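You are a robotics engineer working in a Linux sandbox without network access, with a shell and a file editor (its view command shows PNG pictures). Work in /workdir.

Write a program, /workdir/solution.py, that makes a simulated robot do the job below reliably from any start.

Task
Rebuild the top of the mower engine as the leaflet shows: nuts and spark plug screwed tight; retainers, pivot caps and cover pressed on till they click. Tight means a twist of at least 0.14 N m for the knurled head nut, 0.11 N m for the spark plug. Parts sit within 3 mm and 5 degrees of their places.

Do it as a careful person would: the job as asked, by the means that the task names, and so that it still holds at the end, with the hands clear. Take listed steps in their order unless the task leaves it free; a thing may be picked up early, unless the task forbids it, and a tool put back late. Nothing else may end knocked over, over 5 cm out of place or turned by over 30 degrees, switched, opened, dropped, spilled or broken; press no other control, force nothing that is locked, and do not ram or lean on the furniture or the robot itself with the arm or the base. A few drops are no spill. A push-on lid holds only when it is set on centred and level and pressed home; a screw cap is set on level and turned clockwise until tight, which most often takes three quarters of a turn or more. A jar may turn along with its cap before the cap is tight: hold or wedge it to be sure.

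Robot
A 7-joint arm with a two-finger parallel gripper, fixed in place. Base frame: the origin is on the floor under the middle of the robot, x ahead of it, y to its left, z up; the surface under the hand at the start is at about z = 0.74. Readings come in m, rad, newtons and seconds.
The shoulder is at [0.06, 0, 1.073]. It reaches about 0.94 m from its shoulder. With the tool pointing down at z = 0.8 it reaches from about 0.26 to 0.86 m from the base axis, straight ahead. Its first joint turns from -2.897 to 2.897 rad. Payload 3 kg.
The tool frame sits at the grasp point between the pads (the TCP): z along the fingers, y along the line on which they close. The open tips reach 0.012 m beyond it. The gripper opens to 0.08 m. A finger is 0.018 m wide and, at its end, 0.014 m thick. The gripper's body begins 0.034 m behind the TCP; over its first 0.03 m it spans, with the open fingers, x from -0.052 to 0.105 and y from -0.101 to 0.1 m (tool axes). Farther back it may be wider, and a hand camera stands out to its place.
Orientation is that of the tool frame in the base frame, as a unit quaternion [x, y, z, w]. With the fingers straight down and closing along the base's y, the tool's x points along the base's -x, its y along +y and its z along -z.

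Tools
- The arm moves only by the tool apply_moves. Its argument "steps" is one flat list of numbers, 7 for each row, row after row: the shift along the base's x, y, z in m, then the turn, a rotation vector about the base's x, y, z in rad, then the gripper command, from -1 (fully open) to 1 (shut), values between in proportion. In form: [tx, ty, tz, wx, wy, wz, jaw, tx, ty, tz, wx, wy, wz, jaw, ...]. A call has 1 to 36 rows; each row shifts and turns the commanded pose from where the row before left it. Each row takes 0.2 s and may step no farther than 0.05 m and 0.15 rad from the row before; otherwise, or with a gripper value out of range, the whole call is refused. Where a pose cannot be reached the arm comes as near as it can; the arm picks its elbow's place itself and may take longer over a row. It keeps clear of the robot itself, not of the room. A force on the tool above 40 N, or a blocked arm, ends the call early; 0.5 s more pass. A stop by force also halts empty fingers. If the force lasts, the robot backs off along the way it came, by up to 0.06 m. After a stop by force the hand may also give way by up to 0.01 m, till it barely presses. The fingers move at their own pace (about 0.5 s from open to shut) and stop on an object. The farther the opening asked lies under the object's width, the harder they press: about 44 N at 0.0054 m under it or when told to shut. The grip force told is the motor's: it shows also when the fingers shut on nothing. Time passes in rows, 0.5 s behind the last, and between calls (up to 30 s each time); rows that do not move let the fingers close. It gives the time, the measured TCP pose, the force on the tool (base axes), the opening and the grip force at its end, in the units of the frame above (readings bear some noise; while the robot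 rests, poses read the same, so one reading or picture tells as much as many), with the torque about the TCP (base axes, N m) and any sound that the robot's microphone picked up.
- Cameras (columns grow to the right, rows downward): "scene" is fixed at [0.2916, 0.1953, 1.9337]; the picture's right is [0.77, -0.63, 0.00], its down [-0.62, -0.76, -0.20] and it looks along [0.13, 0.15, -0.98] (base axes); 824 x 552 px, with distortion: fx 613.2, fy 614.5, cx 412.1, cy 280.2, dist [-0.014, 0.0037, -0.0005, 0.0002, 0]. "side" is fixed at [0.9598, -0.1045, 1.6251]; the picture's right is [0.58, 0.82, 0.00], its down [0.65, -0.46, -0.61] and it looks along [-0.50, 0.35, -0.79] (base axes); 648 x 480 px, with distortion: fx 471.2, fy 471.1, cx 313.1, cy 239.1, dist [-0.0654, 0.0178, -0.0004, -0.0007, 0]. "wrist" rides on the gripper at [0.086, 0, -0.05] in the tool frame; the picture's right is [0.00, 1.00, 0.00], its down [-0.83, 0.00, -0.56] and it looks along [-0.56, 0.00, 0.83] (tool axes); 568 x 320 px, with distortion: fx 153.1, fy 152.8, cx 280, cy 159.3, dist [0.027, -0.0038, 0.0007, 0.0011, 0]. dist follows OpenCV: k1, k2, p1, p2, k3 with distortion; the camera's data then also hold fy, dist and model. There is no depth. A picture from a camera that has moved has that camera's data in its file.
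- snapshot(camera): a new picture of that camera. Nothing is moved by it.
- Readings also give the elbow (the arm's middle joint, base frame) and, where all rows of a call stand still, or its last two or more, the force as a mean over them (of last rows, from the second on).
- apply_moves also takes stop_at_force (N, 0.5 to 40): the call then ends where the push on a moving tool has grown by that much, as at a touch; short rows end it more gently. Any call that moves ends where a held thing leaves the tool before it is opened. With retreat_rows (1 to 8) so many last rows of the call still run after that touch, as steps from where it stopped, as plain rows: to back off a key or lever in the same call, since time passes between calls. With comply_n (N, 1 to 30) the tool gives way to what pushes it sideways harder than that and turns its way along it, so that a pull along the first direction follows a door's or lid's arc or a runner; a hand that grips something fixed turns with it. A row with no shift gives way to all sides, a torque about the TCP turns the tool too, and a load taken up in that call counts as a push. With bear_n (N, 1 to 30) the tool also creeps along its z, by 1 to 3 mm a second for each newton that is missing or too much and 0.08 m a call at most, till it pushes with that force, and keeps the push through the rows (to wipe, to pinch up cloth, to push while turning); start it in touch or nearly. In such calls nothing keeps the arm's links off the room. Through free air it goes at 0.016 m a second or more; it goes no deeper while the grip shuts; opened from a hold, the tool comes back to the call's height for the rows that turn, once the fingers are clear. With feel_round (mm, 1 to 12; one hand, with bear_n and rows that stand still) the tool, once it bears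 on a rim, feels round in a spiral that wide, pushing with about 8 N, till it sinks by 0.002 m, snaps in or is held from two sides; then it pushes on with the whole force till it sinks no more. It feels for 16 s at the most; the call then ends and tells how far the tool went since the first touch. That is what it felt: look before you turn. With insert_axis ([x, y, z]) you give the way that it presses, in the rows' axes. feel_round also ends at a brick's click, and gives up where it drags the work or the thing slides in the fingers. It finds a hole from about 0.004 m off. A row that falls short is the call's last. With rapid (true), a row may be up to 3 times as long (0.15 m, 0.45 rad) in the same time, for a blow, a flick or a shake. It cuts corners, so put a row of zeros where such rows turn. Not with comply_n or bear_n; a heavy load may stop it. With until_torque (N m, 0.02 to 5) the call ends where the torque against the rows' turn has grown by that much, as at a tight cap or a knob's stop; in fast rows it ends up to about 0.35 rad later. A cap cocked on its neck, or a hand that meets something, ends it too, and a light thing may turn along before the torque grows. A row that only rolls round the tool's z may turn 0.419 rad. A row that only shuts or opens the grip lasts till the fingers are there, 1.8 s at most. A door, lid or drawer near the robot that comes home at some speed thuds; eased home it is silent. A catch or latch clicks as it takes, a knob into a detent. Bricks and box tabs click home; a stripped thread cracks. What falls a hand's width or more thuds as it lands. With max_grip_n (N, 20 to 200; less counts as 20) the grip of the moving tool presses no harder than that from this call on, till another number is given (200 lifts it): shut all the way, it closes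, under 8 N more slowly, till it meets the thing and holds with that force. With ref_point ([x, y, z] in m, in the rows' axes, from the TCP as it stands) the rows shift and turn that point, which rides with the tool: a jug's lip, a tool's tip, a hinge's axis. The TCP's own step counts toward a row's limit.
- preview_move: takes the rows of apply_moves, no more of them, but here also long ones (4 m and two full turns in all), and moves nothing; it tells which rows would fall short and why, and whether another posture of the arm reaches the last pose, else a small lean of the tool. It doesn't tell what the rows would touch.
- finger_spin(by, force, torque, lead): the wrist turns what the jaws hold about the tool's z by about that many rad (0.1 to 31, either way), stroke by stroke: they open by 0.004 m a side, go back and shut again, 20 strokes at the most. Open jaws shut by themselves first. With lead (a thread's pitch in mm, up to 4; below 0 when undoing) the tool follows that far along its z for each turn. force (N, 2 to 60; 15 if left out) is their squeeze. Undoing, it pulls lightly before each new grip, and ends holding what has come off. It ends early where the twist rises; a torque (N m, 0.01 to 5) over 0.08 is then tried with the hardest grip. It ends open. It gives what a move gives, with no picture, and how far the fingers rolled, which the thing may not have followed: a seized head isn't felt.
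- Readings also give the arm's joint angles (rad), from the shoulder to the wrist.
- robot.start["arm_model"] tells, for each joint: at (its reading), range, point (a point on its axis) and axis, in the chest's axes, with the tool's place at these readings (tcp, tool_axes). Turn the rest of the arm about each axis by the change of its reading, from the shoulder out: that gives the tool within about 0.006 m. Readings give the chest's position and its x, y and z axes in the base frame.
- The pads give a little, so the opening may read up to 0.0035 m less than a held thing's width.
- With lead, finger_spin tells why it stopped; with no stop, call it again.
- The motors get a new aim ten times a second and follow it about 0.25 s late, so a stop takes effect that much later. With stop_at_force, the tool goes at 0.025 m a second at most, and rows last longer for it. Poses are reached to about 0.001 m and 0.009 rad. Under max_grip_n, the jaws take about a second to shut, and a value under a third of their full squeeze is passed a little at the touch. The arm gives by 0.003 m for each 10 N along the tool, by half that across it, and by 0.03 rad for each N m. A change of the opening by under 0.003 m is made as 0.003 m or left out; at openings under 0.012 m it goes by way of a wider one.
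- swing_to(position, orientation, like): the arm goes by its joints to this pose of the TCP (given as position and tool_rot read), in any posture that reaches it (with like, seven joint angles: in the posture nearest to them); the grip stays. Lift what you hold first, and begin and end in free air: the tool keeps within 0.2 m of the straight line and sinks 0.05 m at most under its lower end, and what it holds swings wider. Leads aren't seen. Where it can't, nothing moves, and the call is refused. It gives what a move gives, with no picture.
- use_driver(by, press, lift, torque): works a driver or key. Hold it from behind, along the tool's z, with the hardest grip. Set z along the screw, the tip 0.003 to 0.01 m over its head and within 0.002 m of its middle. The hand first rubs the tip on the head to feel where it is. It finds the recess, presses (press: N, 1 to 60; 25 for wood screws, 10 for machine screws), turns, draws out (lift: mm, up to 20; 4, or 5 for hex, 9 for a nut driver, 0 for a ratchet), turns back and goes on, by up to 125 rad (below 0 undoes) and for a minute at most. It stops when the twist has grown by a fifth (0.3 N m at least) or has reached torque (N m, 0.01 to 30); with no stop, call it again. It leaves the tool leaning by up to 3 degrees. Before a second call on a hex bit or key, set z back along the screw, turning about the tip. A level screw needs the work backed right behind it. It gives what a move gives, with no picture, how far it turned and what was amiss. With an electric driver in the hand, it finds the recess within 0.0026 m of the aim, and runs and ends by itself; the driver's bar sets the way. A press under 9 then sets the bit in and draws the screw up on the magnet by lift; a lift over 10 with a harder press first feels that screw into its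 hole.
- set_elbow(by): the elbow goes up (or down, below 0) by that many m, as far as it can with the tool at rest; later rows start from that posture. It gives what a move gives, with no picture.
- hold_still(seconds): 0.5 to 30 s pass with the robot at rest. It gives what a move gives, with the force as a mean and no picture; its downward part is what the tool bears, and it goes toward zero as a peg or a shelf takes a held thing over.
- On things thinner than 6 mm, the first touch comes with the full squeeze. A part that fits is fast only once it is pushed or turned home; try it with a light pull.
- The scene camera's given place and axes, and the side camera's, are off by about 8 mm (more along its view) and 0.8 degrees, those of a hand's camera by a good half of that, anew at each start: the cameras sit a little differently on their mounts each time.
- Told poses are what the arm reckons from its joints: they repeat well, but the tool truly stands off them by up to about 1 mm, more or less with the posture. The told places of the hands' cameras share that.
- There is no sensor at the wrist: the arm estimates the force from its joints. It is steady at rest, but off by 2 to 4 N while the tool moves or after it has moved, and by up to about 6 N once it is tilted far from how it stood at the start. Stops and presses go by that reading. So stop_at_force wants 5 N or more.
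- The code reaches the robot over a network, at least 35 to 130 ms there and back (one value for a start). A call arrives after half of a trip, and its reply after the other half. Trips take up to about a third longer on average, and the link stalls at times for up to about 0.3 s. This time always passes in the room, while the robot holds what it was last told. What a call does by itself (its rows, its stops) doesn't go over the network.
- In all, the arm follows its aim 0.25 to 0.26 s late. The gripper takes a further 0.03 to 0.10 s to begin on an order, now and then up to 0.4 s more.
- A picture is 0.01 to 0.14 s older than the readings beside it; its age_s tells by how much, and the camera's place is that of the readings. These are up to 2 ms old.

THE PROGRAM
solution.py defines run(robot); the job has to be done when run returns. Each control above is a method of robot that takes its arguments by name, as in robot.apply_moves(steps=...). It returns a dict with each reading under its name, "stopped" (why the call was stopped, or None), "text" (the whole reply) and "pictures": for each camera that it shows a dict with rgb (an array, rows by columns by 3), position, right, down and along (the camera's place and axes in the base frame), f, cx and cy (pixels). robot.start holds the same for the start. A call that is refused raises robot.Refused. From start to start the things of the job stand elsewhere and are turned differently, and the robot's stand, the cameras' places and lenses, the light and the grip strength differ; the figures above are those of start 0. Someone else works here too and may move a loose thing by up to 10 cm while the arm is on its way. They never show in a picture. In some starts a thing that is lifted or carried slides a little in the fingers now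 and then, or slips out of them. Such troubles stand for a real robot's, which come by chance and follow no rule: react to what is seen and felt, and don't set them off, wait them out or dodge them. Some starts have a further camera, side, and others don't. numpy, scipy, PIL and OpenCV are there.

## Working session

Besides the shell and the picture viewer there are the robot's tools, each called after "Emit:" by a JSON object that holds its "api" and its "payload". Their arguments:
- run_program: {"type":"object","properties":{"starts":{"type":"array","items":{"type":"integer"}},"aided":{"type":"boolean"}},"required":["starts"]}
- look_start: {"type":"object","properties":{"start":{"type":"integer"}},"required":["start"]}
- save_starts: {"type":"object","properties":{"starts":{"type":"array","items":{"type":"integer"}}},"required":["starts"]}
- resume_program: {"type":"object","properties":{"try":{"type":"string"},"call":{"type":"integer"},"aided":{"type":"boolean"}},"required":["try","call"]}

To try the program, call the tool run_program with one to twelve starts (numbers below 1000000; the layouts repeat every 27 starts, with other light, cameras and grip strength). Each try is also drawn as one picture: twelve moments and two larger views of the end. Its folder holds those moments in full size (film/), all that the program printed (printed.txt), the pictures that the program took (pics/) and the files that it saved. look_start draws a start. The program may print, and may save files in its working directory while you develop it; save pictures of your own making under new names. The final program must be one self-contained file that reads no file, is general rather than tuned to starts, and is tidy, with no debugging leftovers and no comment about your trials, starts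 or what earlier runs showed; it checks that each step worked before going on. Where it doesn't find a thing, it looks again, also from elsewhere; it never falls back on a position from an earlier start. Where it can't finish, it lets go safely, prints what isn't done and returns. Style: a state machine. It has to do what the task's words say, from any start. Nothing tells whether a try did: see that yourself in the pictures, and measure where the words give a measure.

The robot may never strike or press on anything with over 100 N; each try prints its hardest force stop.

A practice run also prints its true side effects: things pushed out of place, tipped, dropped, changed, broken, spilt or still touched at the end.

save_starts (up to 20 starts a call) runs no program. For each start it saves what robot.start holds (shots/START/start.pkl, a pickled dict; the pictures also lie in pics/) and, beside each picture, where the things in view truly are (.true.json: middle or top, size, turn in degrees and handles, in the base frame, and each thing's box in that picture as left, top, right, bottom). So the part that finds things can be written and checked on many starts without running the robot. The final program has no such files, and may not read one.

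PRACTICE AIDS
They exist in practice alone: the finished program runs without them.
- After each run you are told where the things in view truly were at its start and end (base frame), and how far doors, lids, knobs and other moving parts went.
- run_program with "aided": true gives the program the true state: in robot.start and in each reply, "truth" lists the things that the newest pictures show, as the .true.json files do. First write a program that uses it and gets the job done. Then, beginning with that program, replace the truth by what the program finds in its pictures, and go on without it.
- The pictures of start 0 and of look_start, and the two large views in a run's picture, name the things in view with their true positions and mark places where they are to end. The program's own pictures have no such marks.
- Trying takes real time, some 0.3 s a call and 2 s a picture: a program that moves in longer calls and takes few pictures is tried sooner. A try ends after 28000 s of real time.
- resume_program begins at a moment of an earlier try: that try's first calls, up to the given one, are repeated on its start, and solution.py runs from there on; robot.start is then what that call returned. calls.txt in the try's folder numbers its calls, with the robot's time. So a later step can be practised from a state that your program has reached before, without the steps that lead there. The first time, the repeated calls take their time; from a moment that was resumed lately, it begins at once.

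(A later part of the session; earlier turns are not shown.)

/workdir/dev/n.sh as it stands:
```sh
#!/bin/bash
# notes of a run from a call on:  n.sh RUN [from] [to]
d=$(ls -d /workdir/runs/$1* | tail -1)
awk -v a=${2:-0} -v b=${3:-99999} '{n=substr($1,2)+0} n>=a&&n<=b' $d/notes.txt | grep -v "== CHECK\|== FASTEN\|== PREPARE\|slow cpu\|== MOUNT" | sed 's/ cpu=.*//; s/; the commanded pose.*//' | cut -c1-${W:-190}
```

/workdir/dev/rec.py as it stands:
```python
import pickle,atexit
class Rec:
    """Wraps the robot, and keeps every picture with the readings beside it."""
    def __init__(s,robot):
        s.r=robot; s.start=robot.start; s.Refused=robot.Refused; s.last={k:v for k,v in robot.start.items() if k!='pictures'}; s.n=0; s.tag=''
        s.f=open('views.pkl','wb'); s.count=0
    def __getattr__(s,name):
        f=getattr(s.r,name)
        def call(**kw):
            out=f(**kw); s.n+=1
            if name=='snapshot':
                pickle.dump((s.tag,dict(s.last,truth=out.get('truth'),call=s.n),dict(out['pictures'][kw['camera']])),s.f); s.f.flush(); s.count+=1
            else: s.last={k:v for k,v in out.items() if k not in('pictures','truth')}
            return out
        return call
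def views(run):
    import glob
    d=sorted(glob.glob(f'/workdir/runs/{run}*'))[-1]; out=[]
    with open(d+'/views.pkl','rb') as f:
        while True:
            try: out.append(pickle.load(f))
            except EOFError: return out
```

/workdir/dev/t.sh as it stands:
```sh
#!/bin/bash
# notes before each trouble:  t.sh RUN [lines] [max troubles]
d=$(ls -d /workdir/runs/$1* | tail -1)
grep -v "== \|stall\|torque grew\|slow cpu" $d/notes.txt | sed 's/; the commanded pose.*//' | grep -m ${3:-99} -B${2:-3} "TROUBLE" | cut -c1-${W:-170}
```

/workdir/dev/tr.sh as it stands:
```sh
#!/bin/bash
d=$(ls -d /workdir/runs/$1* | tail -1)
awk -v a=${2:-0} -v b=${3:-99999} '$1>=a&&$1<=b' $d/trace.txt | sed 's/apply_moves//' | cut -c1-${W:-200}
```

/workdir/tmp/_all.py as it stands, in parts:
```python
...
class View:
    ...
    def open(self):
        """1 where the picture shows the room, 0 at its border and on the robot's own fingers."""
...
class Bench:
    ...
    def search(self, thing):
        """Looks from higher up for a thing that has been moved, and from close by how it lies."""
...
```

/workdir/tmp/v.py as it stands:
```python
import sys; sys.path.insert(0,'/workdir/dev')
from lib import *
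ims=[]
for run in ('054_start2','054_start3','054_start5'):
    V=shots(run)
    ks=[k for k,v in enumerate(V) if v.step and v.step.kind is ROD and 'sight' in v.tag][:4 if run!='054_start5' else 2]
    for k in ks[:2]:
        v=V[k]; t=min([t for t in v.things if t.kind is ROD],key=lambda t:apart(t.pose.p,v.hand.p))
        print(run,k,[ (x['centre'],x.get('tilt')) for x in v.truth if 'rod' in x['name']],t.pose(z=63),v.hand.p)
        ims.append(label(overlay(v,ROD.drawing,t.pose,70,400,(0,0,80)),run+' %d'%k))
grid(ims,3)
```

View /workdir/tmp/a.png

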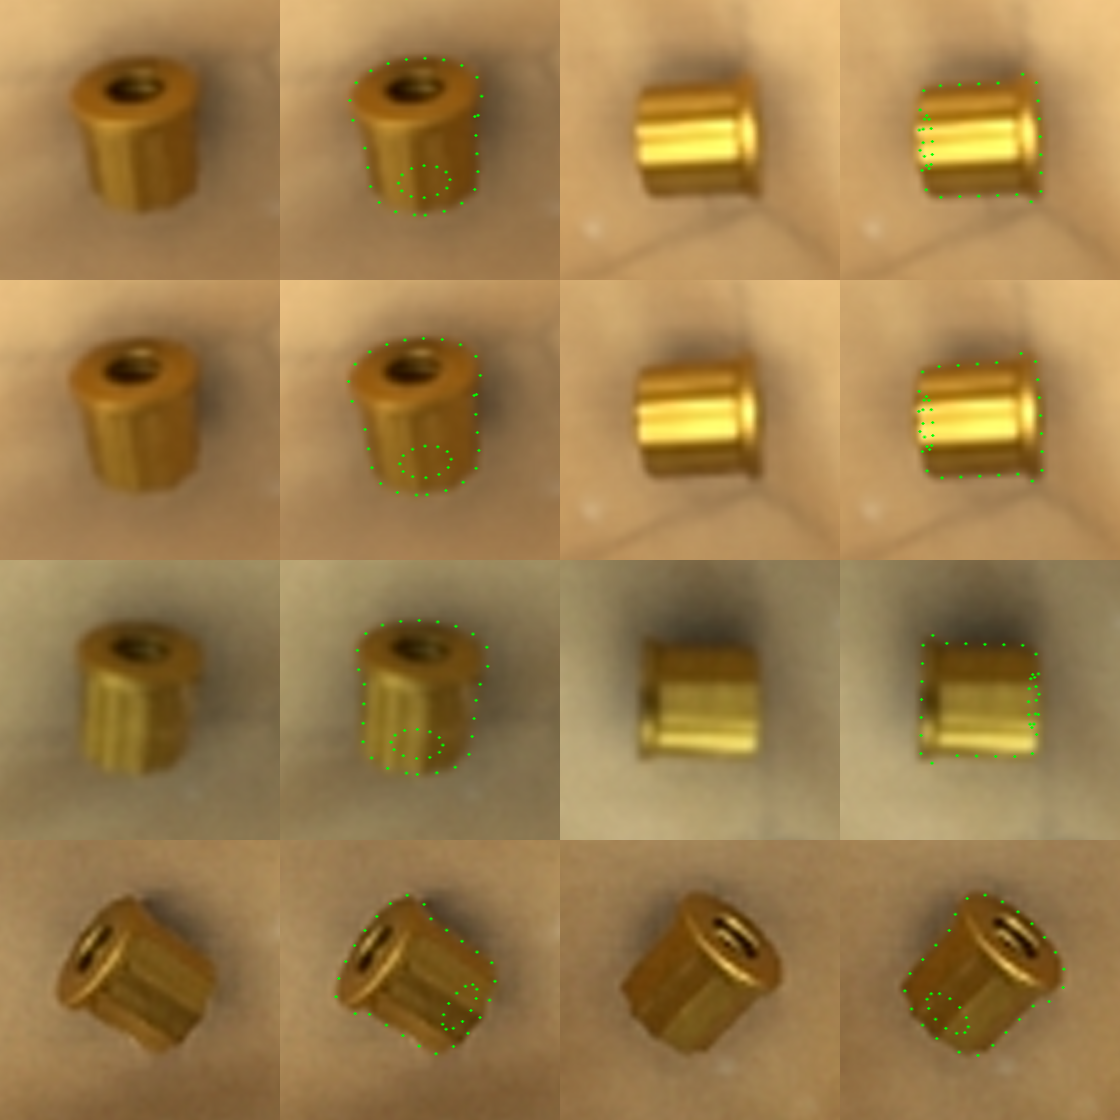

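```bash
cd /workdir && sed -i 's/        if c:$/        v.step=v.load=None\n        if c:/' dev/lib.py && python tmp/v.py
```

```text
054_start2 70 [([0.855, -0.284, 0.808], 2), ([0.835, -0.333, 0.808], 2)] [ 0.85772776 -0.28272077  0.8083    ] [ 0.8423 -0.2761  0.9175]
054_start2 72 [([0.855, -0.284, 0.808], 2), ([0.835, -0.333, 0.808], 2)] [ 0.85772776 -0.28272077  0.8083    ] [ 0.8423 -0.2769  0.917 ]
054_start3 62 [([0.677, 0.316, 0.808], 2), ([0.712, 0.277, 0.808], 2)] [0.67544236 0.31763962 0.8079    ] [0.6757 0.3177 0.9182]
054_start3 64 [([0.677, 0.316, 0.808], 2), ([0.712, 0.277, 0.808], 2)] [0.67544236 0.31763962 0.8079    ] [0.6769 0.3167 0.9183]
054_start5 69 [([0.719, -0.414, 0.808], 2), ([0.713, -0.466, 0.808], 2)] [ 0.71953687 -0.41288685  0.8084    ] [ 0.7203 -0.4125  0.9196]
054_start5 72 [([0.74, -0.117, 0.903], 0), ([0.713, -0.466, 0.808], 3)] [ 0.71461118 -0.46766584  0.8084    ] [ 0.7061 -0.4666  0.9189]
```

View /workdir/tmp/a.png

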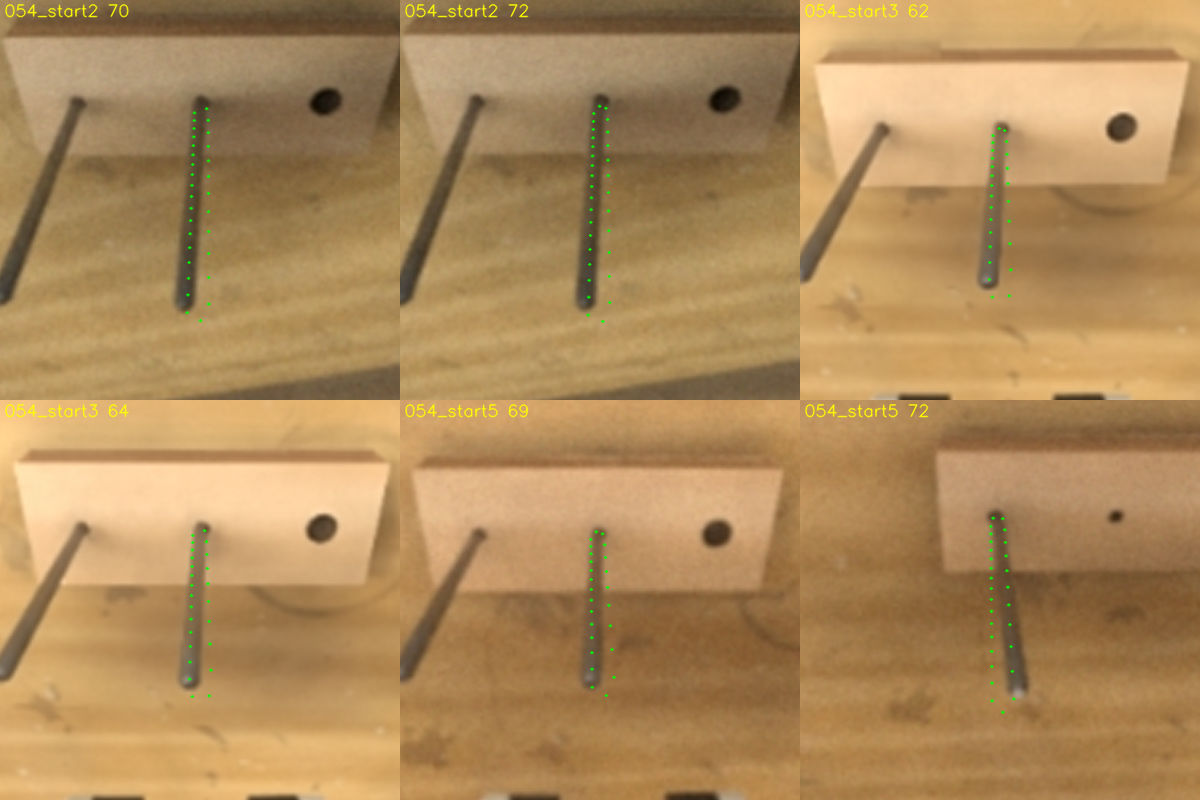

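```bash
cd /workdir && W=150 dev/tr.sh 054_start5 357 372 | cut -c1-135; echo ...; W=140 dev/tr.sh 054_start5 440 475| awk '{print $1,$2,$3,$4,$5,$6,$7,$8,$9,$10,$11,$12,$13,$14,$15,$16}' | cut -c1-140 | head -14; dev/n.sh 054_start5 452 520 | cut -c1-140; dev/n.sh 054_start13 436 580 | cut -c1-140;  dev/t.sh 054_start2 5 1 | cut -c1-140
```

```text
357  n3  t669.9 p[0.6546, -0.1486, 0.9878] F[-1.1, 0.3, 0.4] T[-0.1, 0.02, -0.06] g0.0172 31.2 q[-0.279, 0.278, 0.038, 1.923, -0.017, 0
358  n15 {'stop_at_force': 5} t672.5 p[0.6538, -0.1486, 0.9615] F[-1.0, -0.2, 1.6] T[-0.01, -0.07, -0.19] g0.017 31.4 q[-0.281, 0.311, 
359  n9 {'stop_at_force': 5} t673.9 p[0.6539, -0.1487, 0.9615] F[-0.2, -0.2, 1.1] T[-0.1, 0.15, -0.08] g0.017 31.4 q[-0.284, 0.314, 0.0
360  n27  t679.9 p[0.6547, -0.1496, 0.961] F[-4.2, -3.8, 0.2] T[-0.05, 0.01, 0.03] g0.0161 31.4 q[0.047, 0.328, -0.311, 1.948, 0.117, 0
361  n3  t681.1 p[0.6547, -0.1496, 0.961] F[-3.3, -3.8, -1.4] T[-0.01, 0.03, 0.03] g0.0161 31.3 q[0.047, 0.328, -0.311, 1.946, 0.117, 0
362  n6  t682.9 p[0.6547, -0.1496, 0.961] F[-1.6, -4.4, -7.1] T[0.01, -0.08, 0.04] g0.0161 30.6 q[0.047, 0.326, -0.311, 1.946, 0.117, 0
363  n6  t684.7 p[0.6547, -0.1496, 0.961] F[-3.4, -3.7, -1.3] T[-0.03, 0.01, 0.04] g0.0161 31.3 q[0.045, 0.328, -0.309, 1.946, 0.119, 0
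364  n1  t686.4 p[0.6547, -0.1497, 0.961] F[-0.9, -0.2, 0.3] T[-0.06, 0.0, 0.05] g0.0241 0.1 q[0.045, 0.328, -0.311, 1.946, 0.119, 0.88
365  n23  t691.6 p[0.6564, -0.1479, 0.9617] F[-0.5, 0.3, 1.0] T[-0.08, 0.0, -0.17] g0.0241 0.1 q[-0.325, 0.316, 0.084, 1.943, -0.019, 0
366  n3  t692.8 p[0.6536, -0.1485, 0.961] F[0.4, -0.3, 0.6] T[-0.03, 0.07, -0.16] g0.0241 0.1 q[-0.318, 0.312, 0.079, 1.95, -0.038, 0.8
367  n3  t694.0 p[0.6541, -0.1485, 0.961] F[0.2, 0.0, 0.6] T[-0.06, 0.18, -0.07] g0.0241 0.1 q[-0.318, 0.312, 0.079, 1.948, -0.038, 0.8
368  n3  t695.2 p[0.6541, -0.1484, 0.961] F[0.1, -0.1, 0.7] T[-0.06, 0.16, -0.08] g0.0241 0.0 q[-0.318, 0.312, 0.079, 1.948, -0.038, 0.
369  n1  t696.2 p[0.6537, -0.1488, 0.9609] F[-2.8, -0.5, 0.5] T[-0.18, 0.09, 0.08] g0.0169 30.8 q[-0.319, 0.311, 0.08, 1.953, -0.033, 0
370  n9 {'until_torque': 0.22} t698.6 p[0.6538, -0.1487, 0.96] F[-5.1, 1.0, 0.8] T[-0.23, -0.07, -0.1] g0.0169 31.1 q[0.012, 0.325, -0.
371  n1  t700.1 p[0.6538, -0.1487, 0.96] F[-0.3, 0.1, 0.6] T[-0.2, 0.02, -0.09] g0.0239 0.0 q[0.012, 0.325, -0.274, 1.948, 0.106, 0.885
372  n10  t702.7 p[0.6545, -0.1489, 0.9609] F[-1.3, -0.5, 0.0] T[-0.07, -0.14, -0.02] g0.0239 0.0 q[-0.349, 0.314, 0.108, 1.948, -0.042
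...
440 n4 t817.1 p[0.6541, -0.1485, 0.9606] F[-0.6, 0.3, 0.4] T[-0.12, 0.08, 0.03] g0.0241 0.1 q[-0.403, 0.316,
441 n1 t818.1 p[0.6539, -0.1486, 0.9606] F[-0.6, 0.1, 0.5] T[-0.11, -0.05, 0.11] g0.0166 31.6 q[-0.403, 0.316,
442 n9 {'until_torque': 0.22} t822.1 p[0.6541, -0.1487, 0.9609] F[-0.8, -1.2, -0.2] T[0.1, -0.14, -0.17] g0.0158 31.3
443 n1 t823.1 p[0.654, -0.1487, 0.9608] F[-1.2, -0.9, -0.2] T[-0.01, -0.12, -0.04] g0.0238 0.1 q[-0.066, 0.316,
444 n10 t825.8 p[0.6533, -0.1489, 0.9615] F[-1.0, -0.3, 0.5] T[0.08, 0.0, 0.0] g0.0238 0.0 q[-0.414, 0.316,
445 n1 t826.8 p[0.6535, -0.1486, 0.9616] F[-0.3, 0.6, 0.7] T[0.15, -0.17, 0.07] g0.0166 31.2 q[-0.414, 0.316,
446 n9 {'until_torque': 0.22} t830.8 p[0.6537, -0.1488, 0.9616] F[-0.3, -0.9, 0.7] T[-0.02, -0.02, -0.11] g0.0158 31.6
447 n1 t831.8 p[0.6537, -0.1488, 0.9616] F[-0.4, -1.4, 0.7] T[0.1, -0.05, -0.05] g0.0239 0.1 q[-0.075, 0.314,
448 n10 t834.4 p[0.6536, -0.1489, 0.9616] F[-0.7, -1.8, -0.3] T[0.15, 0.02, -0.07] g0.0239 0.2 q[-0.421, 0.318,
449 n1 t835.4 p[0.6537, -0.1488, 0.9616] F[-1.3, -1.6, 0.1] T[0.17, -0.03, -0.11] g0.0166 30.9 q[-0.421, 0.318,
450 n9 {'until_torque': 0.22} t836.9 p[0.6537, -0.1489, 0.9613] F[-1.6, 0.0, 0.6] T[-0.23, -0.07, 0.14] g0.0158 31.2
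451 n1 t837.9 p[0.6537, -0.1489, 0.9613] F[-1.7, 0.0, 0.3] T[-0.2, -0.07, 0.04] g0.0239 0.1 q[-0.344, 0.312,
452 n4 t839.3 p[0.6538, -0.1488, 0.9614] F[-0.4, -1.2, -0.4] T[0.09, 0.05, 0.06] g0.0239 0.1 q[-0.419, 0.316,
453 n13 {'stop_at_force': 20} t842.5 p[0.6538, -0.1489, 1.0055] F[-1.0, -0.8, 0.0] T[-0.07, 0.08, -0.1] g0.0239 0.0
[452 v40 t839] TROUBLE the nut does not come tight 
[452 v40 t839] == RECOVER nut
[455 v41 t847] inspect nut 90 0 match=0.78 seen=1.00 at=(0.18,-0.64,0.00) turn=0.00 share=0.75
[463 v41 t863] !! {'stopped': 'stopped in row 2: the torque grew by the amount asked
[463 v41 t863] stall 0 gone=0.71 gap=16.6 twist=0.18
[471 v41 t878] !! {'stopped': 'stopped in row 8: the torque grew by the amount asked
[471 v41 t878] stall 2 gone=136.0 gap=16.6 twist=0.06
[475 v41 t884] !! {'stopped': 'stopped in row 3: the torque grew by the amount asked
[475 v41 t884] stall 3 gone=36.3 gap=15.8 twist=0.11
[479 v41 t888] !! {'stopped': 'stopped in row 2: the torque grew by the amount asked
[479 v41 t888] stall 4 gone=7.4 gap=16.8 twist=0.08
[482 v42 t891] inspect nut None 0 match=0.87 seen=1.00 at=(0.81,0.19,0.00) turn=0.00 share=0.77
[482 v42 t891] == FETCH nut
[486 v43 t899] sight nut match=0.86 seen=1.00 share=0.95 moved=2.0
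[490 v43 t905] grip nut gap=17.2 force=31.3 miss=(0.13,-0.00,0.10) cost=0.00
[495 v44 t915] load nut held=0.91 match=0.27 seen=0.79 slide=11.4
[499 v44 t921] lower above=7.8 off=(-0.46,0.90) force=(-1.40,-1.00,1.90)
[500 v44 t922] lower above=7.8 off=(-0.46,0.90) force=(-5.0,-1.40,2.9)
[503 v44 t930] pull risen=0.00 force=(-3.2,-3.5,-4.3)
[436 v49 t768] load nut held=0.27 match=0.78 seen=0.59 slide=1.62
[438 v49 t772] lower above=7.8 off=(-0.19,-0.33) force=(-1.80,1.20,-0.30)
[439 v49 t773] lower above=7.8 off=(-0.19,-0.33) force=(-0.90,0.30,-0.80)
[442 v49 t782] pull risen=0.00 force=(0.89,7.3,-9.3)
[482 v49 t861] !! {'stopped': 'stopped in row 4: the torque grew by the amount asked
[482 v49 t861] stall 8 gone=46.1 gap=16.0 twist=-0.23
[498 v49 t891] !! {'stopped': 'stopped in row 7: the torque grew by the amount asked
[498 v49 t891] stall 12 gone=118.2 gap=15.7 twist=0.09
[502 v49 t897] !! {'stopped': 'stopped in row 4: the torque grew by the amount asked
[502 v49 t897] stall 13 gone=66.0 gap=16.0 twist=0.06
[506 v49 t901] !! {'stopped': 'stopped in row 3: the torque grew by the amount asked
[506 v49 t901] stall 14 gone=20.4 gap=16.0 twist=0.15
[510 v49 t905] !! {'stopped': 'stopped in row 3: the torque grew by the amount asked
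[510 v49 t905] stall 15 gone=22.4 gap=16.0 twist=0.31
[514 v49 t910] !! {'stopped': 'stopped in row 4: the torque grew by the amount asked
[514 v49 t910] stall 16 gone=66.0 gap=16.0 twist=-0.07
[518 v49 t915] !! {'stopped': 'stopped in row 4: the torque grew by the amount asked
[518 v49 t915] stall 17 gone=66.0 gap=16.0 twist=0.19
[522 v49 t920] !! {'stopped': 'stopped in row 3: the torque grew by the amount asked
[522 v49 t920] stall 18 gone=18.9 gap=15.7 twist=0.37
[526 v49 t925] !! {'stopped': 'stopped in row 4: the torque grew by the amount asked
[526 v49 t925] stall 19 gone=68.1 gap=16.0 twist=0.16
[530 v49 t929] !! {'stopped': 'stopped in row 3: the torque grew by the amount asked
[530 v49 t929] stall 20 gone=21.7 gap=16.0 twist=0.13
[532 v49 t931] TROUBLE the nut does not come tight 
[532 v49 t931] == RECOVER nut
[537 v50 t942] inspect nut 90 0 match=0.76 seen=1.00 at=(-0.12,-0.78,0.00) turn=0.00 share=0.80
[545 v50 t958] !! {'stopped': 'stopped in row 3: the torque grew by the amount asked
[545 v50 t958] stall 0 gone=22.7 gap=16.0 twist=0.38
[549 v50 t963] !! {'stopped': 'stopped in row 3: the torque grew by the amount asked
[549 v50 t963] stall 1 gone=20.8 gap=16.0 twist=0.19
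[553 v50 t967] !! {'stopped': 'stopped in row 3: the torque grew by the amount asked
[553 v50 t967] stall 2 gone=20.8 gap=16.0 twist=0.12
[556 v51 t970] inspect nut None 0 match=0.84 seen=1.00 at=(0.39,0.04,0.00) turn=0.00 share=0.84
[556 v51 t970] == FETCH nut
[560 v52 t979] sight nut match=0.76 seen=1.00 share=0.85 moved=0.55
[566 v52 t987] grip nut gap=17.4 force=35.8 miss=(0.19,0.00,0.58) cost=0
[337 v35 t576] grip nut gap=16.0 force=35.1 miss=(-0.07,-0.00,-0.40) cost=0.00
[342 v36 t585] load nut held=0.86 match=0.39 seen=0.74 slide=8.5
[344 v36 t588] lower above=7.5 off=(-0.59,0.68) force=(-0.80,0.10,0.50)
[345 v36 t590] lower above=7.5 off=(-0.53,0.61) force=(-0.60,-0.40,0.90)
[348 v36 t599] pull risen=0.00 force=(-4.1,-1.22,-5.1)
[440 v36 t750] TROUBLE the nut does not come tight 
```

```bash
cd /workdir && cat > tmp/tq.py <<'E'
import re,sys,glob,numpy as np
for d in sorted(glob.glob('/workdir/runs/%s*'%sys.argv[1])):
    rows=[]
    for l in open(d+'/trace.txt'):
        m=re.search(r'^(\d+) (\S+) n(\d+) (.*?) t([\d.]+) p\[(.*?)\] F\[(.*?)\] T\[(.*?)\] g(\S+) (\S+)',l)
        rows.append((int(m[1]),m[4],eval(m[6]),eval(m[8])[2],float(m[9])*1e3,float(m[10]),'grew' in l))
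    groups=[];last=-99
    for k,r in enumerate(rows):
        if 'until_torque' in r[1]:
            if r[0]-last>5: groups.append([])
            last=r[0]; groups[-1].append((rows[k-1][4],r[4],r[3]-rows[k+1][3],r[6],r[5]))
    print(d[-12:],'grip',groups[0][0][4] if groups else '')
    for g in groups:
        print('  ',len(g),' '.join(('%.0f%s'%(100*a[2],'*' if a[3] else '')) for a in g))
        if len(sys.argv)>2: print('      ',' '.join('%.1f/%.1f'%a[:2] for a in g))
E
python tmp/tq.py 054 | cut -c1-200; python tmp/tq.py 054_start5 g | cut -c1-330
```

```text
/054_start10 grip 43.9
   27 0 1 2* 2* 1* 0* 1* -11 -2 -1 -2 -1 1 -2 -1 -1 2 -1 -2 2* -7 0* 3* 6 19* 28* -1*
   16 12 -1 2* 2* -2 0 2 -19 -2 1 -2 10 -7 14* -3* 22*
   26 -2 -3 -2 -3 -7* 0 -14 -2 5 2* 2 -1 -14 -4 0 -2 -1 -8 -5 0 20 1* -2 -13* 18* 14*
   17 2* 2* 12 5 -28 11 -5 2* 14 9 11 -2 -2 14 15* 5* 26*
   12 -5 6 -3 14 -3 -2 -2 1 -1 -2 -2* -11
   8 1 -1 2 -4 -4 8* 16* 9*
/054_start13 grip 36.1
   27 4 -2* 5 2* 2 -1 0 -1 -12 -4 4 -2 -3 -1 -2 2* -4 -2 1 -3 -3 -8 2* -12 -5* 16* 24*
   21 0 -1 10 -3 -3 -4 -3 -3 -1* -1 6 5 3* 12* 27* 30* 21* 18* 17* 26* 28*
   3 33* 26* 19*
   28 2 -2 -12 -2 2 -2 -2 -1 2* -3 3* 0 -7 -1 4 -1 -1 1 3* 2* 2 9 1 1 4 16* 17* 32*
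   18 5 -13 3 2 -9 3 2* 5 -2 -9 -4 1* 7 -4* 23* 13* 23* 24*
   12 2* 0 -2 -1 -4 -3 -3 1* 2 -2 0* 2
   11 2 0 -2 -6 -2 -2 1* 13* 23* 25* 20*
/054_start14 grip 34.9
   27 -1* 2* -2 -2 -2 1 -10 -2 -10 0 1* 2 7 -2 -2 -1 6 -3 -3 1 -2 -1 -1 1 11* 15* 16*
   15 -2 21 -5 6 11 -4 3 2 -10 -16 0* 3 19* 27* 5*
   26 -3 1* -1 2 3 -10 2* -4* -5 -2 0 -2 -3 -2 1 -1 -2 -1 -1 -1 -1 -1 -7 10* 6* 24*
   21 0 1 1 6 7 -4 -7 -8 14 2* 2 -14 11 -16 18* 21* 13* 11* 8* 18* 11*
   12 -1 2* 0 -2 -3 -3 -2 0 -1 2* -3 -2
   9 5 5 -1 -3 -1 1 -9* 18* 22*
s/054_start2 grip 35.0
   27 -8 3 0 -1* -1 -5 1 -3 3* -2 1 2 -1 -9 -2 -1 1 5 1 -1 1* 0 -3 -5 25* 16* 27*
   21 11 1 -2 8 -2 -2 -8 0 1* -1 -8* -5 -1* 10* 26* 9* 21* 25* 19 25* 28*
   3 17* 21* 23*
   28 0 2* -1 0 3 -1 -6 -2 -1 1* -5 -1 -3 -1 2* -2 0 -2 -2 -2 1 -3 -15 27* 6* 17* 24* 24*
   17 2* -1 1* -2 3 1* 3* 9 -2 -1 0 1 2 10 23* 29* 7*
   12 1* -6 -2 4 -4 -2 -2 -2 -12 1 2 -1
   9 6 2* -1 -1 -7 15 15* 4* 30*
s/054_start3 grip 43.5
   24 1 -1 -6 -1 -2 -2 -2 -2 2 -2 -2 -2 -2 -5 -2 3 -2 -2 -3 -2 -2 -11* 2* 25*
   16 1 2 2* 2 0 2 -2 -2 -2 1 -5 4 3 -8* 21* 22*
   26 0* -4 0* -2 -2 3* -2 6 -2 2* -1 -1 0 -2 -2 0 1* -5 0 -2 -2 2 -3 -11* 1* 11*
   15 1* 1 0 1 0 0 2* 1 4 3 -8 1 6* 10* 15*
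   12 -2* -1 0 0 -1 0 4 -2 -2 -3 -1 -10
   9 2 -3 2* -2 -2 -1 2* 28* 1*
s/054_start5 grip 31.0
   26 -10 -7 -2 1 4 -1 0 2* -3 -2 13 -2 8 3 -4 -2 -2 -2 0 -1 -2 14* -1 24* 13* 15*
   21 -1 0 11 5 -3 -15 -2 -2 1 -2 -3 -6 19* -6 0* 8* 8* 13* -13 -6 10*
   5 7* -6 11* 16* 8*
   25 -2 -2 -1 -8 13 -1 -2 -3 -3 -20 2 -12 -2 3 -1 -19 -2 -1 -13 11 -2 -1 12* 19* 10*
   16 15 2 3 3 -5* 13 0 -2 -2 -2 -2 -2 5 3* 39* 19*
   12 7 2* -2 0 2 5 -3 -2 -2 -2 -2 -1
   8 -2 -3 -2 6 -2 -16* 11* 15*
s/054_start8 grip 41.1
   24 -10 -2 -2 5 -5 2 3 2 -2 -2 -3 2 -1 -1 10 -2 4 -3 -3 -2 -1 -9* 14* 12*
   15 -8 4 1 5 1 -5 4 -4 -1 1 2 0 10* 1* -18*
   24 -3 10 1 -3 -2 9 -1 0 0 -1 4 -10 -11 6 -2 -5 -2 -2 -1 -2 9 14* -4* -1*
   19 1 9 3 9 -7 -5 6 -2 3 -3 -19 -1 -10* 11* 20* 14* -9* 29* 18*
s/054_start9 grip 44.2
   24 -10 -1 -5 -1 3* -10 -2 -2 3 10 -1 -2 0 -7 -1 1 4 0 -3* -1 1 -12* -4* -2*
   15 7 11 -6 6 -20 0 6 1 10 9 14 7 26* -11* -1*
   25 7 1 2 -1 2* -2 3* 16 1 -3 -1 4 -2 0 -4 -5 1 -2 -2 -1 -2 -3 -6* -19* 27*
   15 6 4 9 11 -2 -4 -2 -1 -5 -3 1 4 14* 13* 9*
   12 13 -6 -2 -7 -2 0 -1 -2 -2 3 -2 1
   11 4 -9 1 7 2 3* 5* -1* 1* 1* 1*
s/054_start5 grip 31.0
   26 -10 -7 -2 1 4 -1 0 2* -3 -2 13 -2 8 3 -4 -2 -2 -2 0 -1 -2 14* -1 24* 13* 15*
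       16.7/16.6 17.0/17.0 17.2/17.2 16.9/16.9 16.1/16.1 16.6/16.1 16.7/16.1 16.6/16.1 17.2/17.2 16.9/16.9 16.4/16.1 16.2/16.1 16.6/16.1 16.6/16.1 16.6/16.1 16.6/16.1 16.6/16.1 16.6/16.1 16.4/16.4 16.8/16.8 16.8/16.8 16.6/16.2 16.0/16.2 16.7/16.0 16.7/15.8 16.7/16.2
   21 -1 0 11 5 -3 -15 -2 -2 1 -2 -3 -6 19* -6 0* 8* 8* 13* -13 -6 10*
       16.9/16.9 17.0/17.0 16.1/16.1 17.0/16.9 17.0/17.0 16.1/16.1 16.9/16.9 17.0/17.0 16.1/16.1 16.9/16.9 16.8/16.7 15.8/15.8 16.6/15.8 16.8/15.8 16.6/15.8 16.6/15.8 16.6/16.8 16.6/16.1 16.6/15.8 16.6/15.8 16.6/15.8
   5 7* -6 11* 16* 8*
       16.6/16.6 16.6/15.8 16.6/16.6 16.6/15.8 16.6/16.8
   25 -2 -2 -1 -8 13 -1 -2 -3 -3 -20 2 -12 -2 3 -1 -19 -2 -1 -13 11 -2 -1 12* 19* 10*
       17.2/17.2 17.2/17.2 16.6/16.6 16.1/16.1 16.6/16.1 16.6/16.1 16.7/16.1 16.6/16.1 16.6/16.1 16.6/16.1 16.6/16.1 16.6/16.1 16.6/16.1 16.6/16.1 16.6/16.1 16.6/16.1 16.6/16.1 16.6/16.1 16.6/16.1 16.4/15.8 16.6/15.8 16.6/16.6 16.8/15.8 16.6/16.8 16.6/16.8
   16 15 2 3 3 -5* 13 0 -2 -2 -2 -2 -2 5 3* 39* 19*
       17.0/17.0 17.0/17.0 16.1/16.1 17.0/17.0 16.9/16.9 16.9/16.9 17.0/17.0 16.1/16.1 16.9/16.9 17.0/17.0 16.1/16.1 16.7/16.7 16.7/16.7 15.8/15.8 16.7/16.0 16.7/16.1
   12 7 2* -2 0 2 5 -3 -2 -2 -2 -2 -1
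       11.3/11.3 11.0/11.0 11.3/11.3 11.0/11.0 11.3/11.3 11.3/11.3 11.0/11.0 11.3/11.3 11.3/11.3 11.0/11.0 11.3/11.3 11.3/11.3
   8 -2 -3 -2 6 -2 -16* 11* 15*
       21.1/21.1 21.7/21.7 19.1/19.1 21.5/21.5 21.4/21.4 19.2/19.1 21.4/19.6 21.5/19.6
```

```bash
cd /workdir && wc -l src/* && ls runs | tail -20 && cat dev/build.py dev/trailer.py
```

```text
   116 src/a_base.py
   153 src/b_kin.py
   160 src/c_view.py
   186 src/d_fit.py
   186 src/e_parts.py
   157 src/f_find.py
   137 src/g_arm.py
   240 src/h_plan.py
   350 src/i_bench.py
   244 src/ik_gasket.py
   386 src/j_skills.py
   194 src/k_job.py
  2509 total
052_start10
052_start13
052_start17
052_start18
052_start2
052_start3
052_start5
052_start8
053_start14
053_start3
053_start6
053_start9
054_start10
054_start13
054_start14
054_start2
054_start3
054_start5
054_start8
054_start9
import glob,sys,re
src=''.join(open(f).read() for f in sorted(glob.glob('/workdir/src/*.py')))
if 'final' in sys.argv:
    src=re.sub(r'^ *(note|checkpoint)\(.*\n','',src,flags=re.M)
    src=re.sub(r'^.*# DEVONLY\n','',src,flags=re.M)
else: src+=open('/workdir/dev/trailer.py').read()
compile(src,'solution.py','exec')
open('/workdir/solution.py','w').write(src); print(len(src.split('\n')),'lines')


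# ---- development only
import sys as _sys
_sys.path.insert(0, '/workdir/dev')
import devkit as _dk
_dk.G = globals()
note, checkpoint, run = _dk.note, _dk.checkpoint, _dk.run
```

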